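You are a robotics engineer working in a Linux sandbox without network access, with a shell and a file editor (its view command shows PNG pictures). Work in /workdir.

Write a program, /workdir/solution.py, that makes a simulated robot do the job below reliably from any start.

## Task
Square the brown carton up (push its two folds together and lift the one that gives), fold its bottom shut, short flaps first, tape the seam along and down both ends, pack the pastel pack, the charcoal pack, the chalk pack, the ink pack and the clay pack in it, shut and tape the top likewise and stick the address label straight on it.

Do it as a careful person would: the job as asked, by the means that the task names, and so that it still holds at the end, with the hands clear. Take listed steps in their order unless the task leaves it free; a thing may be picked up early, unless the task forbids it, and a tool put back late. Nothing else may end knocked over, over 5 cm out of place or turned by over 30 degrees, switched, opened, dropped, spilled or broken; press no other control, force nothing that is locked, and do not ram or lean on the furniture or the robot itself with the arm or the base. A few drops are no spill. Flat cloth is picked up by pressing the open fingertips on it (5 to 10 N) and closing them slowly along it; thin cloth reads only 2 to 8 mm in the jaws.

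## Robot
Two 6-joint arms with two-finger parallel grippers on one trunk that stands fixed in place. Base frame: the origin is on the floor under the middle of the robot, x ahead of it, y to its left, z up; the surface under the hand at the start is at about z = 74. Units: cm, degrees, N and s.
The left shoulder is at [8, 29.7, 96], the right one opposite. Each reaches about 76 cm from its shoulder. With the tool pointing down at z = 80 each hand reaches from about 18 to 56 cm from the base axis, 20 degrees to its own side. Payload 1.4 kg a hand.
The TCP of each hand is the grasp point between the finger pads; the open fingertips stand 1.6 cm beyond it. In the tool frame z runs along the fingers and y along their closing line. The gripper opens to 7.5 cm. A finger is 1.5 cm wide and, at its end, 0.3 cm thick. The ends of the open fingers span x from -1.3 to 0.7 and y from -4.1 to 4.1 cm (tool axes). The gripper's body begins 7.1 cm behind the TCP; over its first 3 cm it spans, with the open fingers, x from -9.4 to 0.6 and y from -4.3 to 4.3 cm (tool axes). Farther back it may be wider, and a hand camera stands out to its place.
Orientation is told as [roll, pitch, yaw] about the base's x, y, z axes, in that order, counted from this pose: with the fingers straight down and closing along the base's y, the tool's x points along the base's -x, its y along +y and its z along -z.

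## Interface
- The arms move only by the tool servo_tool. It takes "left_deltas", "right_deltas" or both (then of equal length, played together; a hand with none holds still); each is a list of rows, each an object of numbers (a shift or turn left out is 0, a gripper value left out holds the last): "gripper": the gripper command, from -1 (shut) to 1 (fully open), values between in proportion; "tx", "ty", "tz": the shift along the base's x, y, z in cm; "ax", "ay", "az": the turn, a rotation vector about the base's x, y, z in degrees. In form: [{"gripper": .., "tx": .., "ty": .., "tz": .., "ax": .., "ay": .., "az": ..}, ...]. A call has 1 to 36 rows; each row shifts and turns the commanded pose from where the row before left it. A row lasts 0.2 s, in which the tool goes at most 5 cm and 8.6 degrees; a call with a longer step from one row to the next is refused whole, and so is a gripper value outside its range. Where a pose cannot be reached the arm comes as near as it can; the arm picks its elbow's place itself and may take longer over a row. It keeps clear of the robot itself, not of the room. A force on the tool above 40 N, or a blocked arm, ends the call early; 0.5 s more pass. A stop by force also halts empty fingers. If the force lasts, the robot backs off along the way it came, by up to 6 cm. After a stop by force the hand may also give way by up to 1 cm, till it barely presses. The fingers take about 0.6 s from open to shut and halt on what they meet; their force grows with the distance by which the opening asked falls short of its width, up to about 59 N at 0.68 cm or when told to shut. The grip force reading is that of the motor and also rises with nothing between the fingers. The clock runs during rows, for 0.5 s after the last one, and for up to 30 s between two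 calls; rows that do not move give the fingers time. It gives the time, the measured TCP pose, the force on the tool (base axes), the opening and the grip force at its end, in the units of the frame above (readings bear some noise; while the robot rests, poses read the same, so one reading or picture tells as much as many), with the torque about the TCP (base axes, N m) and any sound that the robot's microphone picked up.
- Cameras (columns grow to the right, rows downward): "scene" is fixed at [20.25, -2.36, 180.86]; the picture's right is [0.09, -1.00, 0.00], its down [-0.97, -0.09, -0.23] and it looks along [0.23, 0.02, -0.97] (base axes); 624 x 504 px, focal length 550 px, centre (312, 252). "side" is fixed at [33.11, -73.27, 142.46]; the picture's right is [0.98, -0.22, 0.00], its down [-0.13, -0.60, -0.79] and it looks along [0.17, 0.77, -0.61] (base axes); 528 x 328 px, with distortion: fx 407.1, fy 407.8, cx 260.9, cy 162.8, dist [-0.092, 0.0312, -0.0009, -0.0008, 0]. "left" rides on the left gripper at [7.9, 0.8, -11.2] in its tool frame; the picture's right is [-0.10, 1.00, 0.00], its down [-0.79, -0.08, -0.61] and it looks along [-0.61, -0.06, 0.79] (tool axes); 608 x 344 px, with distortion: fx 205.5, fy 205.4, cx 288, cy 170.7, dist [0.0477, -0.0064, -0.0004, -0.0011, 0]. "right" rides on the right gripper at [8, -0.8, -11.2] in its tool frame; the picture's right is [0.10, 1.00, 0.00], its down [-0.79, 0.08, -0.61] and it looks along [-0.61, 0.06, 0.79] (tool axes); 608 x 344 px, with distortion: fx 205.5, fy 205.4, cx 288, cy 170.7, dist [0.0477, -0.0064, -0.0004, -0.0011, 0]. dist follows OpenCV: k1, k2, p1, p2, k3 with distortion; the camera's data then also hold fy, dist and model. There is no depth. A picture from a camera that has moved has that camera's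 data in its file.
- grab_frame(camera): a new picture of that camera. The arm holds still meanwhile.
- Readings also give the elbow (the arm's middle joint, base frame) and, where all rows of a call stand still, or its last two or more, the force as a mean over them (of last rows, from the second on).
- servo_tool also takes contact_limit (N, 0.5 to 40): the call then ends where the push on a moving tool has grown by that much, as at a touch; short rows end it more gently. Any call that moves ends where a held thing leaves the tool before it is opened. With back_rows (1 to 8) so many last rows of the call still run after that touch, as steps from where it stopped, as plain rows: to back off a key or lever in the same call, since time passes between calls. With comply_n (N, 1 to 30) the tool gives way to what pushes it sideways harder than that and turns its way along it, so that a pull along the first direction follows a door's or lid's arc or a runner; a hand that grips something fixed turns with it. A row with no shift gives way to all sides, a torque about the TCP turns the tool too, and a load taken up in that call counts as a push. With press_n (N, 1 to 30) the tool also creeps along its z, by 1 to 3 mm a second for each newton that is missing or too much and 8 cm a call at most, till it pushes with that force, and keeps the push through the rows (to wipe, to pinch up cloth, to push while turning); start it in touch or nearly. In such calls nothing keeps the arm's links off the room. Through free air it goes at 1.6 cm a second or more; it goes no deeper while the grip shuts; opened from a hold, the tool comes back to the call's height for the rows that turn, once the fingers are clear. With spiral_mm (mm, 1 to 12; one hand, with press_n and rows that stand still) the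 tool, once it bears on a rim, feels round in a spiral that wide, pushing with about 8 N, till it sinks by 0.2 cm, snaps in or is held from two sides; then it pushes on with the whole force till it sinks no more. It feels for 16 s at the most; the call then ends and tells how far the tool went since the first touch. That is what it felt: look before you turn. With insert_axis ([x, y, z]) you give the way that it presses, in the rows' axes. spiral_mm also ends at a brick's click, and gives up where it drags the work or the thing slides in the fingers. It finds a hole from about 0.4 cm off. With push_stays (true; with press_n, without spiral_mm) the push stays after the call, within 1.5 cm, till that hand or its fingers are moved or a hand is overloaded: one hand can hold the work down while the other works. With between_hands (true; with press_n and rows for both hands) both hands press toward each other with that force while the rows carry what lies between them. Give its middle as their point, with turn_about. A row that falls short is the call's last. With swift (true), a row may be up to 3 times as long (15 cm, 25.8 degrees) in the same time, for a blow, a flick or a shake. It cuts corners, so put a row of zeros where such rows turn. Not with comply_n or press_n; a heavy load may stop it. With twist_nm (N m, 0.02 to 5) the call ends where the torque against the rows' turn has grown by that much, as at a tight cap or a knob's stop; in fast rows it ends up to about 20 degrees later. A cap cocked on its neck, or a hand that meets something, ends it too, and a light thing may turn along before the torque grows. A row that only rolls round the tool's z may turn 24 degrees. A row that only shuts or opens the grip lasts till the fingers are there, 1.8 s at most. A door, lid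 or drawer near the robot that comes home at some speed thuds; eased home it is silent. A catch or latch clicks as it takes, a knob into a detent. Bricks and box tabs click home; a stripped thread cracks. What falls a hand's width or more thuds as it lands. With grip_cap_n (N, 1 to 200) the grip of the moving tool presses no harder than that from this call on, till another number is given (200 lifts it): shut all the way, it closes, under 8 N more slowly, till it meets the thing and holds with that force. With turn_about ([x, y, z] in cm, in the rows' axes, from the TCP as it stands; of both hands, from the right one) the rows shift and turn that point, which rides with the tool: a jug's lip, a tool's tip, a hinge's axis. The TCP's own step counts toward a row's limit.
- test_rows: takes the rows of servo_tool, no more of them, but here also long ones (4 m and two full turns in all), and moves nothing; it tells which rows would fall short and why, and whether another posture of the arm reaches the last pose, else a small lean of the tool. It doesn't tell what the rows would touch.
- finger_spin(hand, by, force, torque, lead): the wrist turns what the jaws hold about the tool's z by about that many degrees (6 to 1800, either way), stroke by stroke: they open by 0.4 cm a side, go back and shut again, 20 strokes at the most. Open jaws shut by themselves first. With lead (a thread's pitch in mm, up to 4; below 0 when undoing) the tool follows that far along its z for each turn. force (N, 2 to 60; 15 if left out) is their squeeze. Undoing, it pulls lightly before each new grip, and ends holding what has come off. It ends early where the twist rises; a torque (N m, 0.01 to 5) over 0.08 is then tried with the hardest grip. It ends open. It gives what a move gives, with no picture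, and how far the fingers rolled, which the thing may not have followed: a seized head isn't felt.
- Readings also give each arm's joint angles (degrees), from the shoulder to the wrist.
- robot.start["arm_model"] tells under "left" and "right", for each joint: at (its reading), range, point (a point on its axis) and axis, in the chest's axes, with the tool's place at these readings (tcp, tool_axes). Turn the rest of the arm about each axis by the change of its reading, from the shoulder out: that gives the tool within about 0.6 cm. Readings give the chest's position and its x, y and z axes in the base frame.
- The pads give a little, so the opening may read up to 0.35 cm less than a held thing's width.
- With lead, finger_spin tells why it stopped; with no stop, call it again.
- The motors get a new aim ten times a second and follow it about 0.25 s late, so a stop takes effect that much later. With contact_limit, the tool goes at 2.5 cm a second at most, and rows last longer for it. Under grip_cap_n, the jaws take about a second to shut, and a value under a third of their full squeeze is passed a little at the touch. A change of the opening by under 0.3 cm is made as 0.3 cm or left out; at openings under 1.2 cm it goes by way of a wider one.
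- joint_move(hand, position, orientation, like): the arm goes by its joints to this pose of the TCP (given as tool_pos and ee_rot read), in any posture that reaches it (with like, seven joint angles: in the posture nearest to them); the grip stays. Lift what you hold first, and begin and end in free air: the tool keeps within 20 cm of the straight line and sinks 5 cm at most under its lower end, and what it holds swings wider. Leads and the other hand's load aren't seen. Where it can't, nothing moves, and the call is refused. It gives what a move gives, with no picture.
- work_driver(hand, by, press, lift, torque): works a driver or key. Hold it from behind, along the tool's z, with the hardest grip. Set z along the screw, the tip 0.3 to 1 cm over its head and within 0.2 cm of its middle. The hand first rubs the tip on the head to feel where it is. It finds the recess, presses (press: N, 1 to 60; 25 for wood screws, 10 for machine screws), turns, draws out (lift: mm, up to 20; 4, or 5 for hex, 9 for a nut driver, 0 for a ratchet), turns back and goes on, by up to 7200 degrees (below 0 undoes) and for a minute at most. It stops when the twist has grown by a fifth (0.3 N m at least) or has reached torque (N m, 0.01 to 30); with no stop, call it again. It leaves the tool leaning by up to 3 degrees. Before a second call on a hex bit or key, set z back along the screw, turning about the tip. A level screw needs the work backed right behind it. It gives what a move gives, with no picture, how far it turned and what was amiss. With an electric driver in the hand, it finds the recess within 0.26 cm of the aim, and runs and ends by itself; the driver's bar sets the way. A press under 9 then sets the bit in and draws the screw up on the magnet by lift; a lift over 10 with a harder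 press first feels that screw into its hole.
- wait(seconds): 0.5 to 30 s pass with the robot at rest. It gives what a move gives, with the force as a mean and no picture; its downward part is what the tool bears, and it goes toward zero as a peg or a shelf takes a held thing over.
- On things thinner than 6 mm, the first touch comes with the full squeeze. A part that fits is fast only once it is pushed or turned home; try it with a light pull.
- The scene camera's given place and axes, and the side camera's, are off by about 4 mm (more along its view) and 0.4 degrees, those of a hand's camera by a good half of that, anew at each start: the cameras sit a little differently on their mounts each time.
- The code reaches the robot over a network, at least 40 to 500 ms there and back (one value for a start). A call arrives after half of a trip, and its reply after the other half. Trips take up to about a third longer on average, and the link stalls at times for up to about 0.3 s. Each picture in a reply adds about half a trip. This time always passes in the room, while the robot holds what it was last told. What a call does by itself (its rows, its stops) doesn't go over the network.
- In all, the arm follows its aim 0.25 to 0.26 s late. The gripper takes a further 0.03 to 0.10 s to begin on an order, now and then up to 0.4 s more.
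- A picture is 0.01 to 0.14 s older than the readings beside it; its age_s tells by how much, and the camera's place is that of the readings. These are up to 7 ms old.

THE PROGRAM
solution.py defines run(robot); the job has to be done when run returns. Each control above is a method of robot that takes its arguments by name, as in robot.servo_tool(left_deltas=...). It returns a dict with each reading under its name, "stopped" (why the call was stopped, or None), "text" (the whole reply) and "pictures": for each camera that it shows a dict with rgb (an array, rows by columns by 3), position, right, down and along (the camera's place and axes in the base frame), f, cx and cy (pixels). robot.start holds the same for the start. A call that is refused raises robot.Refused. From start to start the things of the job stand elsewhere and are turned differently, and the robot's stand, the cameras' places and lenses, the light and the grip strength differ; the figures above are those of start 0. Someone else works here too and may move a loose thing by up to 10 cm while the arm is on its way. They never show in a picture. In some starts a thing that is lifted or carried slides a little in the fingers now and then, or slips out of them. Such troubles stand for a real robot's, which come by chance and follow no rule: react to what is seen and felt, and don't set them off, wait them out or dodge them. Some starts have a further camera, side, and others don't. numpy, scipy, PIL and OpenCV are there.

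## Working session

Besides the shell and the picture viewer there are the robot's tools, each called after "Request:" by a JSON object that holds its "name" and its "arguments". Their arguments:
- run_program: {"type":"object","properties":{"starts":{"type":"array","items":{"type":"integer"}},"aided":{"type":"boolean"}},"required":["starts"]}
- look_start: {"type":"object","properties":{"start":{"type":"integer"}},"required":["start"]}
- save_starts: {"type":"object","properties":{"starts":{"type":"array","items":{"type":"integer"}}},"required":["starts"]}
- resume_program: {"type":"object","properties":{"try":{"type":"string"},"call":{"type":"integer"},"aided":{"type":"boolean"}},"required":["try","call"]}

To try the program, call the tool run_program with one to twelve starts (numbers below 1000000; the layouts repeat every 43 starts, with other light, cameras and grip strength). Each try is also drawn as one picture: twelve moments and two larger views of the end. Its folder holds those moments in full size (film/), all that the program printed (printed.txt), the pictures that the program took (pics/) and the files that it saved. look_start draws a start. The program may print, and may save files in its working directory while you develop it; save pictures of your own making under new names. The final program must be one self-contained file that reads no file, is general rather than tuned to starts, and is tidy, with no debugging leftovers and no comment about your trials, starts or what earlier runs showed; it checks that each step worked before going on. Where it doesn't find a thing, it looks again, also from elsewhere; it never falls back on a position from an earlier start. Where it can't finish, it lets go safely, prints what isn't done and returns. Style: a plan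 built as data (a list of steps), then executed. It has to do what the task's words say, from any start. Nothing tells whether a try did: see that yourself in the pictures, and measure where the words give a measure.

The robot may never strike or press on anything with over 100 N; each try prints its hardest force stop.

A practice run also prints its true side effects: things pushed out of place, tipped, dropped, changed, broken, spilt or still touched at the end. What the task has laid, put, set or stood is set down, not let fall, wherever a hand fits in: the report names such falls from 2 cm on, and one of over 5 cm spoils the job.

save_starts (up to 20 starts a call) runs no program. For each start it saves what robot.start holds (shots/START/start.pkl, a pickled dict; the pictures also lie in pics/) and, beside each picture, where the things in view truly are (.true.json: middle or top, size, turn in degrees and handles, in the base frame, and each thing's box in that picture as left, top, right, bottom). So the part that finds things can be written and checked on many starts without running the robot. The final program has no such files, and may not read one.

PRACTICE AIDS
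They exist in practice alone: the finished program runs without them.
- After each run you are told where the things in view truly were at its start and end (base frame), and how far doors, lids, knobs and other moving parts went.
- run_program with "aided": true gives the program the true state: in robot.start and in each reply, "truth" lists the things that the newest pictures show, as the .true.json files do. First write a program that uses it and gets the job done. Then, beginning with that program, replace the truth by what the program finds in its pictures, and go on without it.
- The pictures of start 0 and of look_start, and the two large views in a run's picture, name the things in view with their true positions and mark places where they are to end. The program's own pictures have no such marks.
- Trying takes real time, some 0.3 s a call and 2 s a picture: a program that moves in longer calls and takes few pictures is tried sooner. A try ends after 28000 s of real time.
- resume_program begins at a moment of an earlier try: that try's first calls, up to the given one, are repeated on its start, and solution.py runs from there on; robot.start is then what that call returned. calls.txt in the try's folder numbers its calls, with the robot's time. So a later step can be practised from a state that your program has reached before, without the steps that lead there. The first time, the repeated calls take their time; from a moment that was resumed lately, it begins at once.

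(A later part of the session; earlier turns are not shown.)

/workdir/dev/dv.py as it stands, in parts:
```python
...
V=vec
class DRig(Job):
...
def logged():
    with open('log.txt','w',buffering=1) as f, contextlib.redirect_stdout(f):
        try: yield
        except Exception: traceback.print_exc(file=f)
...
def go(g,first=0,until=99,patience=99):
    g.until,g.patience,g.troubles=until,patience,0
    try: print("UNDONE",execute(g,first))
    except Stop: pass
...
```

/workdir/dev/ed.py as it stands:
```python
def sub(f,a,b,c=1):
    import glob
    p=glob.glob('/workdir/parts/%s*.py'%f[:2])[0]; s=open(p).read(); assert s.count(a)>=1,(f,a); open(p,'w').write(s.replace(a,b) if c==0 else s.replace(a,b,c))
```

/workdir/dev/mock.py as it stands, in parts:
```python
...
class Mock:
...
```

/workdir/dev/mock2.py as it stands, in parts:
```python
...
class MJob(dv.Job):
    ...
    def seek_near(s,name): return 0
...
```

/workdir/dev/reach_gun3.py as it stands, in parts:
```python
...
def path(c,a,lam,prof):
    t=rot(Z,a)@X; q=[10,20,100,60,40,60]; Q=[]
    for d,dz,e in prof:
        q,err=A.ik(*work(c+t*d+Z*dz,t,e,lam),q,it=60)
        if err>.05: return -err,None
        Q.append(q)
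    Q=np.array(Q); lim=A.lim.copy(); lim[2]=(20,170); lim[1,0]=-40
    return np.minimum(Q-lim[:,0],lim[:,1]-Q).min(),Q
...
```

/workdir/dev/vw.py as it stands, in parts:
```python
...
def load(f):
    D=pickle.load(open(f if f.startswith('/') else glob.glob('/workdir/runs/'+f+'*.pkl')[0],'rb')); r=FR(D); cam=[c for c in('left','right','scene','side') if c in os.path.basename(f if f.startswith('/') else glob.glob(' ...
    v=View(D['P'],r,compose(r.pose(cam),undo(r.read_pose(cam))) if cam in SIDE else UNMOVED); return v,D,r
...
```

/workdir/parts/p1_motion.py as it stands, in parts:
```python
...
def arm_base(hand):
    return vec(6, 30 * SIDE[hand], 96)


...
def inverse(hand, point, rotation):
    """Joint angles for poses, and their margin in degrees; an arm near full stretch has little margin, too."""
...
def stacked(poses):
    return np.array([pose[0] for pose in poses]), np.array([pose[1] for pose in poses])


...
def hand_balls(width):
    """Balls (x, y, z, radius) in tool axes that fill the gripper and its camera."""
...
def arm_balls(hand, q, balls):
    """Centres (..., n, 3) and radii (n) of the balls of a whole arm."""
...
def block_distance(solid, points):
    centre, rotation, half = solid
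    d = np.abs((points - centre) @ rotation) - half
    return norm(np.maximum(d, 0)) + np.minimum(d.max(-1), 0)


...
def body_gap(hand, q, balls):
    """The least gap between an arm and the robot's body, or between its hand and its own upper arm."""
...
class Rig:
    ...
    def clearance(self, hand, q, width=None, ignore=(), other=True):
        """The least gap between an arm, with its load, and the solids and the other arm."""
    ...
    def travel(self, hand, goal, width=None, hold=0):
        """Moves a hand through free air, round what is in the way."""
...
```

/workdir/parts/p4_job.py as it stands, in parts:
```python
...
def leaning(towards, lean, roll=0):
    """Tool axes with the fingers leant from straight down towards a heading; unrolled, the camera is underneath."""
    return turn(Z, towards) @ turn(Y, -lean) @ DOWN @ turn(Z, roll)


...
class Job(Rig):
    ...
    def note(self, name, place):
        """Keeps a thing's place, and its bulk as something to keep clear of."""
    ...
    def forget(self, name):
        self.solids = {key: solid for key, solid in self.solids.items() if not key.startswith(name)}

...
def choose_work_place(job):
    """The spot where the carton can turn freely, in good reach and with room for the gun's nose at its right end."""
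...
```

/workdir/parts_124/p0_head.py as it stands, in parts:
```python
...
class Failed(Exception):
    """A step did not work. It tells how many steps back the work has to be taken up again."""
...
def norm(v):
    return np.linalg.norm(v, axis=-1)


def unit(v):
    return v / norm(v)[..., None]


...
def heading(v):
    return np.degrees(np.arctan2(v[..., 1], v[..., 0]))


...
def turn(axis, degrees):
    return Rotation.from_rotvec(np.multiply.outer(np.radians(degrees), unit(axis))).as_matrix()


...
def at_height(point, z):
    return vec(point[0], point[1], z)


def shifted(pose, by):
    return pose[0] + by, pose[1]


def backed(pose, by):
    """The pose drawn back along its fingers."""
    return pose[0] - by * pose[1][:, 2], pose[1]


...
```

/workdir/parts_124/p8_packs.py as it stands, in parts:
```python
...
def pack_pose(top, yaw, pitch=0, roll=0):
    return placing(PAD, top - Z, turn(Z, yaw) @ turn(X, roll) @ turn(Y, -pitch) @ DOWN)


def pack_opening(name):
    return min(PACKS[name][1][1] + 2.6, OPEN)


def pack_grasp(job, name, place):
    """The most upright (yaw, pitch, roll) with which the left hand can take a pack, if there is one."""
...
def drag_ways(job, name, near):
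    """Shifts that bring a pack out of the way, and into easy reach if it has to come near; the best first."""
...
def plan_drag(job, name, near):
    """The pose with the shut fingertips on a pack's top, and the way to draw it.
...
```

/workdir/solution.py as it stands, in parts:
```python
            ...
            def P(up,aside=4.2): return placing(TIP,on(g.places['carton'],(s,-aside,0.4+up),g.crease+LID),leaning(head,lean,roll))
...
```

```bash
cd /workdir/dev; export OMP_NUM_THREADS=1; ls ../runs | grep "_start5$"; python3 - <<'EOF'
import dv,time
from mock import *
L=pickle.load(open('layouts.pkl','rb'))
n=5
m=Mock(n); g=dv.Job(m); g.front,so,P=L[n]; g.solids.update(so); g.forget('things')
for k,p in P.items(): g.note(k,p.copy())
g.work=dv.choose_work_place(g); g.kept_free=[(g.work,16)]
g.crease=UPRIGHT; g.note('carton',V(*g.work,90))
print(PACKS)
name='pastel'; place=P[name]; top=at_height(place,TABLE+PACKS[name][1][2])
for flip in (0,180):
  for pitch in (0,10,-10,15,-15):
    for roll in (0,10,-10):
        pose=dv.pack_pose(top,place[2]+flip,pitch,roll); q,mm=inverse('left',*stacked([pose,backed(pose,5)]))
        balls=hand_balls(dv.pack_opening(name)); c,r=arm_balls('left',q,balls)
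        gaps={k:round((block_distance(s,c)-r).min(),1) for k,s in g.solids.items() if k not in(name,'table')}
        k=min(gaps,key=gaps.get)
        print(flip,pitch,roll,mm.round(),q[0].round(),k,gaps[k],body_gap('left',q,balls).round(1))
print(len(dv.drag_ways(g,name,True)), dv.drag_ways(g,name,True)[:8])
EOF
```

```text
090_start5
108_start5
{'pastel': ('orange', array([8.5, 5.6, 2.4])), 'charcoal': ('dark', array([10. ,  4. ,  2.2])), 'chalk': ('green', array([8.2, 5.2, 2.8])), 'ink': ('blue', array([6.2, 4.2, 4. ])), 'clay': ('red', array([7. , 4.5, 2.4]))}
0 0 0 [24. 28.] [ 31.  11. 151.  17.  90. -50.] body plate 0.2 [0.2 0.4]
0 0 10 [16. 20.] [ 37.   7. 159.   8.  97. -44.] body plate -1.6 [-0.9 -1.6]
0 0 -10 [32. 37.] [ 26.  18. 143.  27.  84. -55.] charcoal 0.1 [1.4 2.2]
0 10 0 [18. 22.] [ 24.   6. 157.  12.  82. -57.] body plate 0.0 [0.  0.1]
0 10 10 [10. 13.] [ 30.  -0. 165.   1.  88. -52.] body plate -1.6 [-1.  -1.6]
0 10 -10 [27. 32.] [ 19.  13. 148.  23.  76. -62.] charcoal 0.2 [1.2 2. ]
0 -10 0 [30. 35.] [ 37.  19. 145.  24.  97. -44.] body plate 0.4 [0.4 0.6]
0 -10 10 [24. 28.] [ 43.  15. 151.  16. 104. -37.] body plate -1.4 [-0.6 -1.4]
0 -10 -10 [37. 42.] [ 32.  24. 138.  33.  91. -50.] carton 0.0 [1.4 2.4]
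0 15 0 [16. 20.] [ 19.   4. 159.  10.  77. -61.] body plate -0.1 [-0.1 -0.1]
0 15 10 [ 7. 10.] [ 25.  -3. 168.  -2.  83. -56.] body plate -1.8 [-1.1 -1.8]
0 15 -10 [25. 30.] [ 15.  12. 150.  21.  72. -65.] charcoal 0.2 [1.2 1.8]
0 -15 0 [34. 39.] [ 39.  23. 141.  28. 100. -41.] charcoal 0.3 [0.5 0.7]
0 -15 10 [28. 32.] [ 45.  20. 147.  20. 107. -34.] body plate -1.2 [-0.5 -1.2]
0 -15 -10 [41. 39.] [ 35.  27. 134.  36.  94. -47.] carton -1.1 [1.5 2.5]
180 0 0 [11. 11.] [  8.   4. 160.  16.  90. 107.] body plate -0.4 [-0.4 -0.1]
180 0 10 [14. 14.] [  6.  13. 151.  26.  87. 104.] charcoal 0.2 [0.8 1.9]
180 0 -10 [5. 6.] [ 12.  -3. 170.   4.  94. 111.] body plate -1.6 [-1.5 -1.6]
180 10 0 [ 1. -2.] [ 18.   6. 156.  22.  99. 117.] body plate -0.2 [-0.2  0.5]
180 10 10 [5. 4.] [ 14.  14. 147.  32.  95. 113.] charcoal 0.2 [1.1 2.3]
180 10 -10 [ -5. -10.] [ 24.  -0. 164.  13. 104. 123.] body plate -1.6 [-1.5 -1.6]
180 -10 0 [12. 17.] [ -2.   6. 163.  10.  80.  97.] body plate -0.7 [-0.6 -0.7]
180 -10 10 [22. 25.] [ -3.  14. 153.  22.  79.  96.] charcoal 0.3 [0.5 1.2]
180 -10 -10 [3. 7.] [ -1.   0. 172.  -3.  82.  98.] body plate -2.4 [-1.5 -2.4]
180 15 0 [-4. -8.] [ 23.   8. 153.  26. 103. 122.] body plate -0.1 [-0.1  0.6]
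180 15 10 [ 1. -1.] [ 18.  16. 145.  35.  99. 117.] charcoal 0.1 [1.3 2.4]
180 15 -10 [-11. -17.] [ 29.   3. 161.  18. 108. 129.] body plate -1.4 [-1.4 -1.4]
180 -15 0 [12. 16.] [ -7.   9. 163.   8.  75.  92.] body plate -0.8 [-0.6 -0.8]
180 -15 10 [21. 26.] [ -8.  16. 154.  20.  75.  91.] body plate 0.3 [0.3 0.9]
180 -15 -10 [3. 6.] [ -7.   4. 172.  -7.  75.  92.] body plate -2.5 [-1.5 -2.5]
64 [array([ 6.56, 12.4 ,  0.  ]), array([ 8.56, 12.4 ,  0.  ]), array([10.56, 12.4 ,  0.  ]), array([16.56,  0.4 ,  0.  ]), array([16.56, -1.6 ,  0.  ]), array([16.56,  2.4 ,  0.  ]), array([16.56,  4.4 ,  0.  ]), array([14.56,  8.4 ,  0.  ])]
```

```bash
cd /workdir/dev; export OMP_NUM_THREADS=1; grep -E "drag|seized pastel" ../runs/108_start5/log.txt ../runs/090_start5/log.txt | cut -c1-200| head; python3 - <<'EOF'
import dv,time
from mock import *
L=pickle.load(open('layouts.pkl','rb'))
n=5
m=Mock(n); g=dv.Job(m); g.front,so,P=L[n]; g.solids.update(so); g.forget('things')
for k,p in P.items(): g.note(k,p.copy())
g.work=dv.choose_work_place(g); g.kept_free=[(g.work,16)]
g.crease=UPRIGHT; g.note('carton',V(*g.work,90))
name='pastel'; place=P[name]; size=PACKS[name][1]; outward=heading(at_height(place,0)-arm_base('left'))
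print(dv.pack_grasp(g,name,place))
for leans,rear in(((10,20,30,39),1),((20,30,36,41),0)):
  rot=np.array([dv.leaning(outward+a,l,r) for l in leans for a in (0,25,-25,60) for r in (0,60,-60,105,-105)])
  for way in dv.drag_ways(g,name,True)[:6]:
    rim=((size[:2]/2-0.9)/(abs(unit(way)@turn(Z,place[2])[:,:2])+1e-6)).min(); heel=at_height(place,TABLE+size[2])-rear*rim*unit(way)
    pts=heel+np.array([2.5*Z,*np.linspace(0*Z,way,6)])[:,None]-rot@dv.TIP
    q,mm=inverse('left',pts,np.broadcast_to(rot,(*pts.shape,3))); c=g.clearance('left',q,0,(name,'table'),other=False).min(0); ok=mm.min(0)>1.5
    print(rear,way.round(),ok.sum(),c[ok].max().round(1) if ok.any() else None,dv.pack_grasp(g,name,place+way))
try: print(dv.plan_drag(g,'charcoal',True)[1])
except Exception as e: print(e)
EOF
```

```text
../runs/108_start5/log.txt:[25 t53] drag ink [ 53.8   6.8 139.3] [3.5 5.2 0. ] 10.0 [   6.3  -10.1 -115.5] 
../runs/108_start5/log.txt:[28 t55] dragging ink [53.7  5.3 78.1] [ 2.2 -1.3  7. ] | [53.1  7.2 76. ] yaw 140 tilt 0
../runs/108_start5/log.txt:[31 t57] dragging ink [53.9  5.5 78.1] [ 0.4 -4.2  7.2] | [53.1  7.2 76. ] yaw 140 tilt 0
../runs/108_start5/log.txt:[34 t60] dragging ink [54.2  5.9 78.1] [ 0.6 -2.   4.8] | [53.5  7.7 76. ] yaw 140 tilt 0
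../runs/108_start5/log.txt:[37 t62] dragging ink [54.7  7.  78.1] [-0.3 -2.5  3.4] | [53.9  8.6 76. ] yaw 141 tilt 0
../runs/108_start5/log.txt:[40 t65] dragging ink [55.5  8.6 78.1] [-3.4 -1.3  2.7] | [54.7 10.1 76. ] yaw 142 tilt 0
../runs/108_start5/log.txt:[43 t68] dragging ink [56.4 10.  78.1] [-4.3  1.1  2.3] | [55.5 11.3 76. ] yaw 142 tilt 0
../runs/108_start5/log.txt:[46 t71] dragging ink [57.3 11.3 78.1] [-4.9  1.   2.8] | [56.4 12.6 76. ] yaw 143 tilt 0
../runs/108_start5/log.txt:[53 t88] drag clay [ 53.9  19.5 190.3] [-10.5   2.5   0. ] 10.0 [-8.4 -6.8 77.4] 
../runs/108_start5/log.txt:[56 t89] dragging clay [55.6 19.  76.3] [-4.  -0.1  2.6] | [53.  19.8 75.2] yaw 190 tilt 0
None
1 [ 7. 12.  0.] 36 0.3 (np.float64(99.0), 15, 0)
1 [ 9. 12.  0.] 36 0.2 (np.float64(99.0), 15, 0)
1 [11. 12.  0.] 35 0.2 (np.float64(99.0), 15, 0)
1 [17.  0.  0.] 37 -0.4 (np.float64(-81.0), 0, 0)
1 [17. -2.  0.] 37 -0.4 (np.float64(-81.0), 0, 0)
1 [17.  2.  0.] 36 -0.1 (np.float64(-81.0), 0, 0)
0 [ 7. 12.  0.] 28 -1.1 (np.float64(99.0), 15, 0)
0 [ 9. 12.  0.] 28 -1.0 (np.float64(99.0), 15, 0)
0 [11. 12.  0.] 28 -1.0 (np.float64(99.0), 15, 0)
0 [17.  0.  0.] 31 -0.6 (np.float64(-81.0), 0, 0)
0 [17. -2.  0.] 31 -0.6 (np.float64(-81.0), 0, 0)
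0 [17.  2.  0.] 31 -0.6 (np.float64(-81.0), 0, 0)
[ 1.26 -2.8   0.  ]
```

```bash
cd /workdir/dev; export OMP_NUM_THREADS=1; cat > e3.py <<'EOF'
from ed import sub
sub('p8','''    """The pose with the shut fingertips on a pack's top, and the way to draw it.
''','''    """The pose with the shut fingertips on a pack's top, and the way to draw it, if there is one.
''')
sub('p8','''    raise Failed(f"the {name} pack cannot be drawn near")


def drag(job, name, near=True):
    place, (start, way) = job.places[name], plan_drag(job, name, near)
    job.travel("left", shifted(start, 2.5 * Z), width=0, hold=1)
    if job.seek_near(name) > 1.5:
        return
''','''    return None, None


def drag(job, name, near):
    """Draws a pack out of the way, or near. Tells whether the hand could get at it."""
    place, (start, way) = job.places[name], plan_drag(job, name, near)
    if start is None:
        return False
    job.travel("left", shifted(start, 2.5 * Z), width=0, hold=1)
    if job.seek_near(name) > 1.5:
        return True
''')
sub('p8','''    job.note(name, place + way)
    job.seek_near(name)
''','''    job.note(name, place + way)
    job.seek_near(name)
    return True
''')
sub('p8','''            with suppress(Failed):
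                drag(job, name, near=False)
''','''            drag(job, name, near=False)
''')
sub('p8','''    size, pose = PACKS[name][1], None
    for _ in range(8):
        grasp = pack_grasp(job, name, job.places[name])
        if grasp is None:
            pose = drag(job, name)
            continue
''','''    size, pose = PACKS[name][1], None
    for _ in range(8):
        grasp = pack_grasp(job, name, job.places[name])
        if grasp is None:
            pose, nearest = None, sorted(PACKS.keys() & job.solids.keys(), key=lambda other: norm((job.places[other] - job.places[name])[:2]))
            if not any(drag(job, other, near=other == name) for other in nearest[:2]):
                raise Failed(f"the {name} pack cannot be drawn near")
            continue
''')
EOF
python3 e3.py; LAST=16 python3 mock2.py 5 37 21 2>&1 | cut -c1-300
cat > ../solution.py <<'EOF'
import sys; sys.path.insert(0,'/workdir/dev')
from dv import *
def run(robot):
    with logged():
        g=DRig(robot); go(g,0,patience=4)
EOF
rm -rf ../parts_126; cp -r ../parts ../parts_126
```

```text
5 f18 W[40  0] |12 tape_up_first_end>:board -0.6 tape_up_first_end:board -0.3 t541
37 f16 W[40  0] t575
21 f22 W[40  0] t556
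```

Request:
{"name": "run_program", "arguments": {"starts": [2,3,7,16,30,37,48,53,64,69,78,79], "aided": true}}

```text
start 2: the program ran to its end; ended at 1581 s after 1043 calls; force stops 3, the hardest at 42 N; side effects: parcel front top is still touched; parcel gun is still touched; picture: runs/126_start2/film.png
truly, at the start (base frame, cm): brown carton middle [35.4, 7.2, 74.2], turned -86.0 degrees; pastel pack middle [27.0, 27.7, 75.2], turned -130.0 degrees; brown carton inside top [30.9, 7.0, 81.8], turned -86.0 degrees; charcoal pack middle [26.5, 37.1, 75.1], turned -88.0 degrees; chalk pack middle [54.3, 11.7, 75.4], turned -12.0 degrees; ink pack middle [40.9, 32.5, 76.0], turned 134.0 degrees; clay pack middle [53.9, 24.5, 75.2], turned 114.0 degrees; address label middle [60.7, -26.3, 81.5], turned -79.0 degrees; brown carton back bottom flap middle [27.4, -8.3, 75.1], turned to 0.0 degrees (shut 90.0, open 0.0); brown carton back wall middle [36.3, -7.7, 75.1], turned to 178.0 degrees (shut 90.0, open 0.0); brown carton front bottom flap middle [26.5, 6.7, 74.2], turned to 0.0 degrees (shut 90.0, open 0.0); brown carton right wall middle [36.5, -11.2, 74.4], turned to 2.0 degrees (shut 90.0, open 0.0); brown carton left bottom flap middle [26.7, 10.2, 74.8], turned to 0.0 degrees (shut 90.0, open 0.0); brown carton left wall middle [35.1, 10.8, 74.8], turned to 2.0 degrees (shut 90.0, open 0.0); brown carton back top flap middle [45.2, -7.2, 75.1], turned to 0.0 degrees (shut 90.0, open 0.0); brown carton left top flap middle [43.6, 11.3, 74.8], turned to 0.0 degrees (shut 90.0, open 0.0)
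truly, at the end (base frame, cm): brown carton middle [38.3, -7.2, 79.2], turned 158.0 degrees; pastel pack middle [42.2, 4.0, 75.9], turned -106.0 degrees; charcoal pack middle [41.1, -3.1, 75.8], turned -110.0 degrees; chalk pack middle [40.0, -2.5, 78.3], turned -108.0 degrees; ink pack middle [42.1, 3.5, 79.1], turned 69.0 degrees; clay pack middle [40.1, -2.3, 80.9], turned 160.0 degrees; address label middle [60.7, -26.3, 81.5], turned -79.0 degrees; brown carton right top flap middle [34.1, 3.0, 83.6], turned to 94.8 degrees (shut 90.0, open 0.0); brown carton right wall middle [30.5, 4.2, 79.2], turned to 87.4 degrees (shut 90.0, open 0.0); red tape gun middle [27.5, -39.7, 80.0], turned 57.0 degrees; brown carton back top flap middle [42.0, 3.8, 84.3], turned to 90.3 degrees (shut 90.0, open 0.0); brown carton front top flap middle [39.8, -3.6, 84.3], turned to 90.5 degrees (shut 90.0, open 0.0); brown carton right bottom flap middle [34.1, 2.9, 74.5], turned to 89.7 degrees (shut 90.0, open 0.0); brown carton back wall middle [43.4, 7.4, 79.2], turned to 92.6 degrees (shut 90.0, open 0.0); brown carton back bottom flap middle [42.0, 3.8, 74.2], turned to 90.0 degrees (shut 90.0, open 0.0); brown carton front bottom flap middle [39.8, -3.6, 74.2], turned to 90.0 degrees (shut 90.0, open 0.0)
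truly, parts that move: brown carton back bottom flap turns from 90 (shut) to 0 (open) degrees: 0 at the start, -1.2 to 90.6 on the way, 90 at the end; brown carton back wall turns from 90 (shut) to 0 (open) degrees: 178 at the start, 45 to 178 on the way, 92.6 at the end; brown carton front bottom flap turns from 90 (shut) to 0 (open) degrees: 0 at the start, -14.5 to 90.9 on the way, 90 at the end; brown carton right wall turns from 90 (shut) to 0 (open) degrees: 2 at the start, 2 to 103.9 on the way, 87.4 at the end; brown carton left bottom flap turns from 90 (shut) to 0 (open) degrees: 0 at the start, 0 to 168.2 on the way, 89.7 at the end; brown carton left wall turns from 90 (shut) to 0 (open) degrees: 2 at the start, 2 to 135 on the way, 87.4 at the end; brown carton back top flap turns from 90 (shut) to 0 (open) degrees: 0 at the start, -0.5 to 90.5 on the way, 90.3 at the end; brown carton left top flap turns from 90 (shut) to 0 (open) degrees: 0 at the start, -1.1 to 168.8 on the way, 100 at the end

start 3: the program ran to its end; ended at 376 s after 169 calls; force stops 0; side effects: none; picture: runs/126_start3/film.png
truly, at the start (base frame, cm): brown carton middle [30.1, 4.7, 74.2], turned -68.0 degrees; pastel pack middle [26.0, 25.1, 75.2], turned -119.0 degrees; brown carton inside top [26.0, 3.1, 81.8], turned -68.0 degrees; charcoal pack middle [29.6, 36.9, 75.1], turned -156.0 degrees; chalk pack middle [45.2, 37.4, 75.4], turned -96.0 degrees; ink pack middle [60.6, 21.0, 76.0], turned 173.0 degrees; clay pack middle [48.9, 24.6, 75.2], turned -21.0 degrees; address label middle [60.8, -21.1, 81.5], turned -123.0 degrees; brown carton front bottom flap middle [21.9, 1.4, 74.2], turned to 0.0 degrees (shut 90.0, open 0.0); brown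 carton back bottom flap middle [27.5, -12.5, 75.1], turned to 0.0 degrees (shut 90.0, open 0.0); brown carton left bottom flap middle [20.9, 4.8, 74.8], turned to 0.0 degrees (shut 90.0, open 0.0); brown carton back wall middle [35.7, -9.2, 75.1], turned to 178.0 degrees (shut 90.0, open 0.0); brown carton left wall middle [28.8, 8.0, 74.8], turned to 2.0 degrees (shut 90.0, open 0.0); brown carton right bottom flap middle [29.2, -15.6, 74.4], turned to -0.0 degrees (shut 90.0, open 0.0); brown carton right wall middle [37.1, -12.4, 74.4], turned to 2.0 degrees (shut 90.0, open 0.0); brown carton front top flap middle [38.4, 8.1, 74.2], turned to 0.0 degrees (shut 90.0, open 0.0)
truly, at the end (base frame, cm): brown carton middle [33.2, -10.0, 89.6], turned 78.0 degrees; pastel pack middle [26.0, 25.1, 75.2], turned -119.0 degrees; brown carton inside top [28.6, -9.0, 82.1], turned 78.0 degrees; charcoal pack middle [29.6, 36.9, 75.1], turned -156.0 degrees; chalk pack middle [45.2, 37.4, 75.4], turned -96.0 degrees; ink pack middle [60.6, 21.0, 76.0], turned 173.0 degrees; clay pack middle [48.9, 24.6, 75.2], turned -21.0 degrees; address label middle [60.8, -21.1, 81.5], turned -123.0 degrees; brown carton right bottom flap middle [27.2, 3.0, 82.2], turned to 1.4 degrees (shut 90.0, open 0.0); brown carton front bottom flap middle [24.6, -8.1, 90.5], turned to -9.7 degrees (shut 90.0, open 0.0); brown carton right wall middle [35.5, 1.3, 82.0], turned to 87.2 degrees (shut 90.0, open 0.0); brown carton back bottom flap middle [24.3, -7.3, 74.3], turned to -3.1 degrees (shut 90.0, open 0.0); brown carton left bottom flap middle [22.4, -18.7, 82.2], turned to 0.3 degrees (shut 90.0, open 0.0); brown carton left wall middle [30.7, -20.6, 82.0], turned to 87.2 degrees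 (shut 90.0, open 0.0); red tape gun middle [34.6, -29.7, 76.9], turned 3.0 degrees; brown carton back wall middle [33.0, -9.2, 74.3], turned to 92.8 degrees (shut 90.0, open 0.0)
truly, parts that move: brown carton front bottom flap turns from 90 (shut) to 0 (open) degrees: 0 at the start, -10.3 to 3.7 on the way, -9.7 at the end; brown carton back bottom flap turns from 90 (shut) to 0 (open) degrees: 0 at the start, -7.7 to 3.5 on the way, -3.1 at the end; brown carton left bottom flap turns from 90 (shut) to 0 (open) degrees: 0 at the start, 0 to 0.3 on the way, 0.3 at the end; brown carton back wall turns from 90 (shut) to 0 (open) degrees: 178 at the start, 45 to 178 on the way, 92.8 at the end; brown carton left wall turns from 90 (shut) to 0 (open) degrees: 2 at the start, 2 to 135 on the way, 87.2 at the end; brown carton right bottom flap turns from 90 (shut) to 0 (open) degrees: -0 at the start, -0.9 to 1.5 on the way, 1.4 at the end; brown carton right wall turns from 90 (shut) to 0 (open) degrees: 2 at the start, 2 to 106.4 on the way, 87.2 at the end; brown carton front top flap turns from 90 (shut) to 0 (open) degrees: 0 at the start, 0 to 0.6 on the way, 0.6 at the end

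start 7: the program ran to its end; ended at 1050 s after 557 calls; force stops 0; side effects: none; picture: runs/126_start7/film.png
truly, at the start (base frame, cm): brown carton middle [39.1, 5.5, 74.2], turned -94.0 degrees; pastel pack middle [32.9, 24.0, 75.2], turned 72.0 degrees; brown carton inside top [34.7, 5.8, 81.8], turned -94.0 degrees; charcoal pack middle [49.1, 24.5, 75.1], turned -175.0 degrees; chalk pack middle [62.3, 28.7, 75.4], turned -6.0 degrees; ink pack middle [41.4, 35.8, 76.0], turned -29.0 degrees; clay pack middle [61.5, 14.7, 75.2], turned -25.0 degrees; address label middle [63.0, -21.6, 81.5], turned -92.0 degrees; brown carton back bottom flap middle [29.1, -8.8, 75.1], turned to 0.0 degrees (shut 90.0, open 0.0); brown carton left bottom flap middle [30.9, 9.6, 74.8], turned to 0.0 degrees (shut 90.0, open 0.0); brown carton right bottom flap middle [29.2, -12.4, 74.4], turned to -0.0 degrees (shut 90.0, open 0.0); brown carton front bottom flap middle [30.2, 6.1, 74.2], turned to 0.0 degrees (shut 90.0, open 0.0); brown carton back wall middle [38.0, -9.5, 75.1], turned to 178.0 degrees (shut 90.0, open 0.0); brown carton left wall middle [39.4, 9.0, 74.8], turned to 2.0 degrees (shut 90.0, open 0.0); brown carton right wall middle [37.7, -13.0, 74.4], turned to 2.0 degrees (shut 90.0, open 0.0); brown carton left top flap middle [47.8, 8.3, 74.8], turned to 0.0 degrees (shut 90.0, open 0.0)
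truly, at the end (base frame, cm): brown carton middle [33.9, -0.2, 79.2], turned 95.0 degrees; pastel pack middle [44.2, 1.9, 75.8], turned 4.0 degrees; brown carton inside top [41.5, 0.5, 74.8], turned 95.0 degrees; charcoal pack middle [50.4, 23.4, 75.1], turned -172.0 degrees; chalk pack middle [62.3, 28.7, 75.4], turned -6.0 degrees; ink pack middle [41.4, 35.8, 76.0], turned -29.0 degrees; clay pack middle [61.5, 14.7, 75.2], turned -25.0 degrees; address label middle [63.0, -21.6, 81.5], turned -92.0 degrees; brown carton front top flap middle [33.9, -0.2, 88.1], turned to 0.1 degrees (shut 90.0, open 0.0); brown carton right top flap middle [40.6, 11.8, 87.7], turned to -1.5 degrees (shut 90.0, open 0.0); brown carton right wall middle [40.6, 11.7, 79.2], turned to 89.2 degrees (shut 90.0, open 0.0); brown carton front bottom flap middle [37.7, 0.1, 74.2], turned to 90.3 degrees (shut 90.0, open 0.0); brown carton right bottom flap middle [41.0, 7.9, 74.6], turned to 90.0 degrees (shut 90.0, open 0.0); brown carton left top flap middle [42.5, -10.6, 87.7], turned to -0.2 degrees (shut 90.0, open 0.0); brown carton back top flap middle [49.3, 1.3, 88.1], turned to -1.2 degrees (shut 90.0, open 0.0); brown carton left wall middle [42.5, -10.6, 79.2], turned to 89.2 degrees (shut 90.0, open 0.0)
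truly, parts that move: brown carton back bottom flap turns from 90 (shut) to 0 (open) degrees: 0 at the start, -1.1 to 90.9 on the way, 90.3 at the end; brown carton left bottom flap turns from 90 (shut) to 0 (open) degrees: 0 at the start, 0 to 165.6 on the way, 94.1 at the end; brown carton right bottom flap turns from 90 (shut) to 0 (open) degrees: -0 at the start, -1.6 to 167.7 on the way, 90 at the end; brown carton front bottom flap turns from 90 (shut) to 0 (open) degrees: 0 at the start, -14.4 to 90.8 on the way, 90.3 at the end; brown carton back wall turns from 90 (shut) to 0 (open) degrees: 178 at the start, 45 to 178 on the way, 90.8 at the end; brown carton left wall turns from 90 (shut) to 0 (open) degrees: 2 at the start, 2 to 135 on the way, 89.2 at the end; brown carton right wall turns from 90 (shut) to 0 (open) degrees: 2 at the start, 2 to 105 on the way, 89.2 at the end; brown carton left top flap turns from 90 (shut) to 0 (open) degrees: 0 at the start, -0.2 to 0.2 on the way, -0.2 at the end

start 16: the program ran to its end; ended at 906 s after 567 calls; force stops 0; side effects: none; picture: runs/126_start16/film.png
truly, at the start (base frame, cm): brown carton middle [50.5, 5.5, 74.2], turned -90.0 degrees; pastel pack middle [38.3, 22.4, 75.2], turned 107.0 degrees; brown carton inside top [46.0, 5.5, 81.8], turned -90.0 degrees; charcoal pack middle [44.0, 35.0, 75.1], turned -93.0 degrees; chalk pack middle [48.6, 22.9, 75.4], turned -11.0 degrees; ink pack middle [53.8, 36.6, 76.0], turned -18.0 degrees; clay pack middle [74.2, 21.0, 75.2], turned -14.0 degrees; address label middle [74.5, -21.0, 81.5], turned -90.0 degrees; brown carton back bottom flap middle [41.6, -9.5, 75.1], turned to 0.0 degrees (shut 90.0, open 0.0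); brown carton front bottom flap middle [41.6, 5.5, 74.2], turned to 0.0 degrees (shut 90.0, open 0.0); brown carton right bottom flap middle [42.0, -13.0, 74.4], turned to -0.0 degrees (shut 90.0, open 0.0); brown carton left bottom flap middle [42.0, 9.0, 74.8], turned to 0.0 degrees (shut 90.0, open 0.0); brown carton back wall middle [50.5, -9.5, 75.1], turned to 178.0 degrees (shut 90.0, open 0.0); brown carton right wall middle [50.5, -13.0, 74.4], turned to 2.0 degrees (shut 90.0, open 0.0); brown carton left wall middle [50.5, 9.0, 74.8], turned to 2.0 degrees (shut 90.0, open 0.0); brown carton left top flap middle [59.0, 9.0, 74.8], turned to 0.0 degrees (shut 90.0, open 0.0)
truly, at the end (base frame, cm): brown carton middle [46.7, 8.1, 86.6], turned 156.0 degrees; pastel pack middle [37.2, 24.9, 75.2], turned 96.0 degrees; brown carton inside top [43.6, 1.1, 91.1], turned 156.0 degrees; charcoal pack middle [44.0, 35.0, 75.1], turned -93.0 degrees; chalk pack middle [50.6, 27.1, 75.4], turned -5.0 degrees; ink pack middle [53.8, 36.6, 76.0], turned -18.0 degrees; clay pack middle [74.2, 21.0, 75.2], turned -14.0 degrees; address label middle [74.5, -21.0, 81.5], turned -90.0 degrees; brown carton right wall middle [33.2, 5.7, 86.6], turned to 88.1 degrees (shut 90.0, open 0.0); brown carton right bottom flap middle [36.6, 4.0, 91.0], turned to 94.3 degrees (shut 90.0, open 0.0); brown carton right top flap middle [33.2, 5.7, 78.2], turned to 0.4 degrees (shut 90.0, open 0.0); brown carton back bottom flap middle [41.7, -2.3, 91.7], turned to 90.3 degrees (shut 90.0, open 0.0); brown carton front bottom flap middle [45.2, 4.6, 91.7], turned to 90.3 degrees (shut 90.0, open 0.0); brown carton back wall middle [40.1, -5.8, 86.6], turned to 91.9 degrees (shut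 90.0, open 0.0); brown carton back top flap middle [40.1, -5.7, 77.8], turned to 0.7 degrees (shut 90.0, open 0.0); brown carton left bottom flap middle [50.2, -1.7, 91.3], turned to 91.0 degrees (shut 90.0, open 0.0)
truly, parts that move: brown carton back bottom flap turns from 90 (shut) to 0 (open) degrees: 0 at the start, -1.2 to 90.5 on the way, 90.3 at the end; brown carton front bottom flap turns from 90 (shut) to 0 (open) degrees: 0 at the start, -15.7 to 90.4 on the way, 90.3 at the end; brown carton right bottom flap turns from 90 (shut) to 0 (open) degrees: -0 at the start, -1 to 159.8 on the way, 94.3 at the end; brown carton left bottom flap turns from 90 (shut) to 0 (open) degrees: 0 at the start, 0 to 155 on the way, 91 at the end; brown carton back wall turns from 90 (shut) to 0 (open) degrees: 178 at the start, 45 to 178 on the way, 91.9 at the end; brown carton right wall turns from 90 (shut) to 0 (open) degrees: 2 at the start, 2 to 94.9 on the way, 88.1 at the end; brown carton left wall turns from 90 (shut) to 0 (open) degrees: 2 at the start, 2 to 135 on the way, 88.1 at the end; brown carton left top flap turns from 90 (shut) to 0 (open) degrees: 0 at the start, 0 to 0.2 on the way, 0.2 at the end

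start 30: the program ran to its end; ended at 966 s after 636 calls; force stops 0; side effects: none; picture: runs/126_start30/film.png
truly, at the start (base frame, cm): brown carton middle [40.5, 5.5, 74.2], turned -90.0 degrees; pastel pack middle [59.8, 5.3, 75.2], turned 150.0 degrees; brown carton inside top [36.0, 5.5, 81.8], turned -90.0 degrees; charcoal pack middle [28.2, 28.2, 75.1], turned 174.0 degrees; chalk pack middle [43.8, 20.9, 75.4], turned 81.0 degrees; ink pack middle [38.2, 38.3, 76.0], turned -44.0 degrees; clay pack middle [58.9, 18.1, 75.2], turned -85.0 degrees; address label middle [64.5, -21.0, 81.5], turned -90.0 degrees; brown carton left bottom flap middle [32.0, 9.0, 74.8], turned to 0.0 degrees (shut 90.0, open 0.0); red tape gun middle [42.4, -29.6, 76.9], turned 2.0 degrees; brown carton left wall middle [40.5, 9.0, 74.8], turned to 2.0 degrees (shut 90.0, open 0.0); brown carton front bottom flap middle [31.6, 5.5, 74.2], turned to 0.0 degrees (shut 90.0, open 0.0); yellow t-shirt middle [48.1, -52.8, 77.2], its own corners (two of the hem, then the upper outer ends) [[48.9, -64.4, 74.2], [51.4, -50.5, 74.1], [43.4, -51.8, 74.1], [50.9, -56.8, 76.3]], the middle of its top edge [47.1, -60.8, 77.8], 20% lying open; brown carton left top flap middle [49.0, 9.0, 74.8], turned to 0.0 degrees (shut 90.0, open 0.0); brown carton front top flap middle [49.4, 5.5, 74.2], turned to 0.0 degrees (shut 90.0, open 0.0); brown carton right bottom flap middle [32.0, -13.0, 74.4], turned to -0.0 degrees (shut 90.0, open 0.0)
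truly, at the end (base frame, cm): brown carton middle [30.9, -0.7, 79.2], turned 91.0 degrees; pastel pack middle [42.3, -0.8, 75.9], turned -179.0 degrees; charcoal pack middle [35.8, -1.5, 75.8], turned -179.0 degrees; chalk pack middle [35.7, -1.4, 78.3], turned 1.0 degrees; ink pack middle [42.5, -0.8, 79.1], turned -178.0 degrees; clay pack middle [52.7, 27.9, 76.2], turned 158.0 degrees; address label middle [64.5, -21.0, 81.5], turned -90.0 degrees; brown carton front top flap middle [30.9, -0.7, 88.1], turned to -0.6 degrees (shut 90.0, open 0.0); brown carton right top flap middle [38.3, 10.5, 87.7], turned to 0.1 degrees (shut 90.0, open 0.0); brown carton right wall middle [38.3, 10.5, 79.2], turned to 91.6 degrees (shut 90.0, open 0.0); brown carton front bottom flap middle [34.7, -0.6, 74.2], turned to 90.3 degrees (shut 90.0, open 0.0); brown carton right bottom flap middle [38.3, 6.7, 74.6], turned to 90.0 degrees (shut 90.0, open 0.0); brown carton left top flap middle [38.9, -12.0, 87.7], turned to -1.5 degrees (shut 90.0, open 0.0); brown carton back top flap middle [46.3, -0.7, 88.1], turned to -0.3 degrees (shut 90.0, open 0.0); brown carton left wall middle [38.9, -11.9, 79.2], turned to 91.6 degrees (shut 90.0, open 0.0); brown carton left bottom flap middle [38.9, -8.1, 74.6], turned to 90.0 degrees (shut 90.0, open 0.0)
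truly, parts that move: brown carton left bottom flap turns from 90 (shut) to 0 (open) degrees: 0 at the start, 0 to 165.5 on the way, 90 at the end; brown carton left wall turns from 90 (shut) to 0 (open) degrees: 2 at the start, 2 to 135 on the way, 91.6 at the end; brown carton front bottom flap turns from 90 (shut) to 0 (open) degrees: 0 at the start, -15 to 90.5 on the way, 90.3 at the end; brown carton left top flap turns from 90 (shut) to 0 (open) degrees: 0 at the start, -1.5 to 0.2 on the way, -1.5 at the end; brown carton front top flap turns from 90 (shut) to 0 (open) degrees: 0 at the start, -0.6 to 1.5 on the way, -0.6 at the end; brown carton right bottom flap turns from 90 (shut) to 0 (open) degrees: -0 at the start, -1.4 to 155.5 on the way, 90 at the end; brown carton back bottom flap turns from 90 (shut) to 0 (open) degrees: 0 at the start, -1.9 to 90.6 on the way, 90.3 at the end; brown carton right wall turns from 90 (shut) to 0 (open) degrees: 2 at the start, 2 to 103.9 on the way, 91.6 at the end

start 37: the program ran to its end; ended at 1721 s after 1153 calls; force stops 3, the hardest at 54 N; side effects: parcel gun is still touched; shirt is still touched; picture: runs/126_start37/film.png
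truly, at the start (base frame, cm): brown carton middle [28.1, 4.6, 74.2], turned -103.0 degrees; pastel pack middle [30.1, 26.7, 75.2], turned 35.0 degrees; brown carton inside top [23.7, 5.6, 81.8], turned -103.0 degrees; charcoal pack middle [23.5, 39.4, 75.1], turned -71.0 degrees; chalk pack middle [46.7, -1.7, 75.4], turned 155.0 degrees; ink pack middle [43.7, 35.7, 76.0], turned -133.0 degrees; clay pack middle [44.8, 25.8, 75.2], turned 62.0 degrees; address label middle [58.0, -21.0, 81.5], turned -73.0 degrees; red tape gun middle [32.9, -31.7, 76.9], turned -7.0 degrees; yellow t-shirt middle [38.1, -52.9, 77.2], its own corners (two of the hem, then the upper outer ends) [[38.9, -64.4, 74.2], [41.4, -50.5, 74.1], [33.4, -51.8, 74.1], [40.9, -56.8, 76.3]], the middle of its top edge [37.0, -60.9, 77.8], 20% lying open; brown carton left wall middle [28.8, 8.0, 74.8], turned to 2.0 degrees (shut 90.0, open 0.0); brown carton left bottom flap middle [20.5, 9.9, 74.8], turned to 0.0 degrees (shut 90.0, open 0.0); brown carton right top flap middle [32.3, -15.3, 74.4], turned to -0.0 degrees (shut 90.0, open 0.0); brown carton left top flap middle [37.1, 6.2, 74.8], turned to 0.0 degrees (shut 90.0, open 0.0); brown carton right wall middle [24.0, -13.5, 74.4], turned to 2.0 degrees (shut 90.0, open 0.0); brown carton back top flap middle [33.5, -12.0, 75.1], turned to 0.0 degrees (shut 90.0, open 0.0)
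truly, at the end (base frame, cm): brown carton middle [38.2, -7.8, 79.2], turned 170.0 degrees; address label middle [58.0, -21.0, 81.5], turned -73.0 degrees; yellow t-shirt middle [38.1, -52.7, 77.1], its own corners (two of the hem, then the upper outer ends) [[38.9, -64.4, 74.2], [41.4, -50.5, 74.1], [33.4, -51.8, 74.1], [40.9, -56.8, 76.3]], the middle of its top edge [37.0, -60.7, 78.0], 21% lying open; red tape gun middle [26.6, -39.7, 77.3], turned 75.0 degrees; brown carton right wall middle [28.1, 1.8, 79.2], turned to 87.4 degrees (shut 90.0, open 0.0); brown carton right top flap middle [31.9, 1.3, 83.5], turned to 96.3 degrees (shut 90.0, open 0.0); brown carton back top flap middle [39.5, 3.7, 84.3], turned to 90.1 degrees (shut 90.0, open 0.0); brown carton right bottom flap middle [31.9, 1.3, 74.5], turned to 89.7 degrees (shut 90.0, open 0.0); brown carton front top flap middle [38.8, -4.0, 84.3], turned to 90.4 degrees (shut 90.0, open 0.0); brown carton back wall middle [40.2, 7.5, 79.2], turned to 92.6 degrees (shut 90.0, open 0.0); brown carton back bottom flap middle [39.5, 3.7, 74.2], turned to 90.0 degrees (shut 90.0, open 0.0); brown carton front bottom flap middle [38.8, -4.0, 74.2], turned to 90.0 degrees (shut 90.0, open 0.0); brown carton left top flap middle [46.4, -1.6, 83.6], turned to 95.4 degrees (shut 90.0, open 0.0)
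truly, parts that move: brown carton left wall turns from 90 (shut) to 0 (open) degrees: 2 at the start, 2 to 135 on the way, 87.4 at the end; brown carton left bottom flap turns from 90 (shut) to 0 (open) degrees: 0 at the start, 0 to 167.6 on the way, 89.7 at the end; brown carton right top flap turns from 90 (shut) to 0 (open) degrees: -0 at the start, -0.1 to 162.5 on the way, 96.3 at the end; brown carton left top flap turns from 90 (shut) to 0 (open) degrees: 0 at the start, -1.5 to 161.2 on the way, 95.4 at the end; brown carton right wall turns from 90 (shut) to 0 (open) degrees: 2 at the start, 2 to 102.2 on the way, 87.4 at the end; brown carton back top flap turns from 90 (shut) to 0 (open) degrees: 0 at the start, -5.6 to 90.5 on the way, 90.1 at the end; brown carton front bottom flap turns from 90 (shut) to 0 (open) degrees: 0 at the start, -15.3 to 90.5 on the way, 90 at the end; brown carton back bottom flap turns from 90 (shut) to 0 (open) degrees: 0 at the start, -1.3 to 90.6 on the way, 90 at the end

start 48: the program ran to its end; ended at 1070 s after 703 calls; force stops 0; side effects: none; picture: runs/126_start48/film.png
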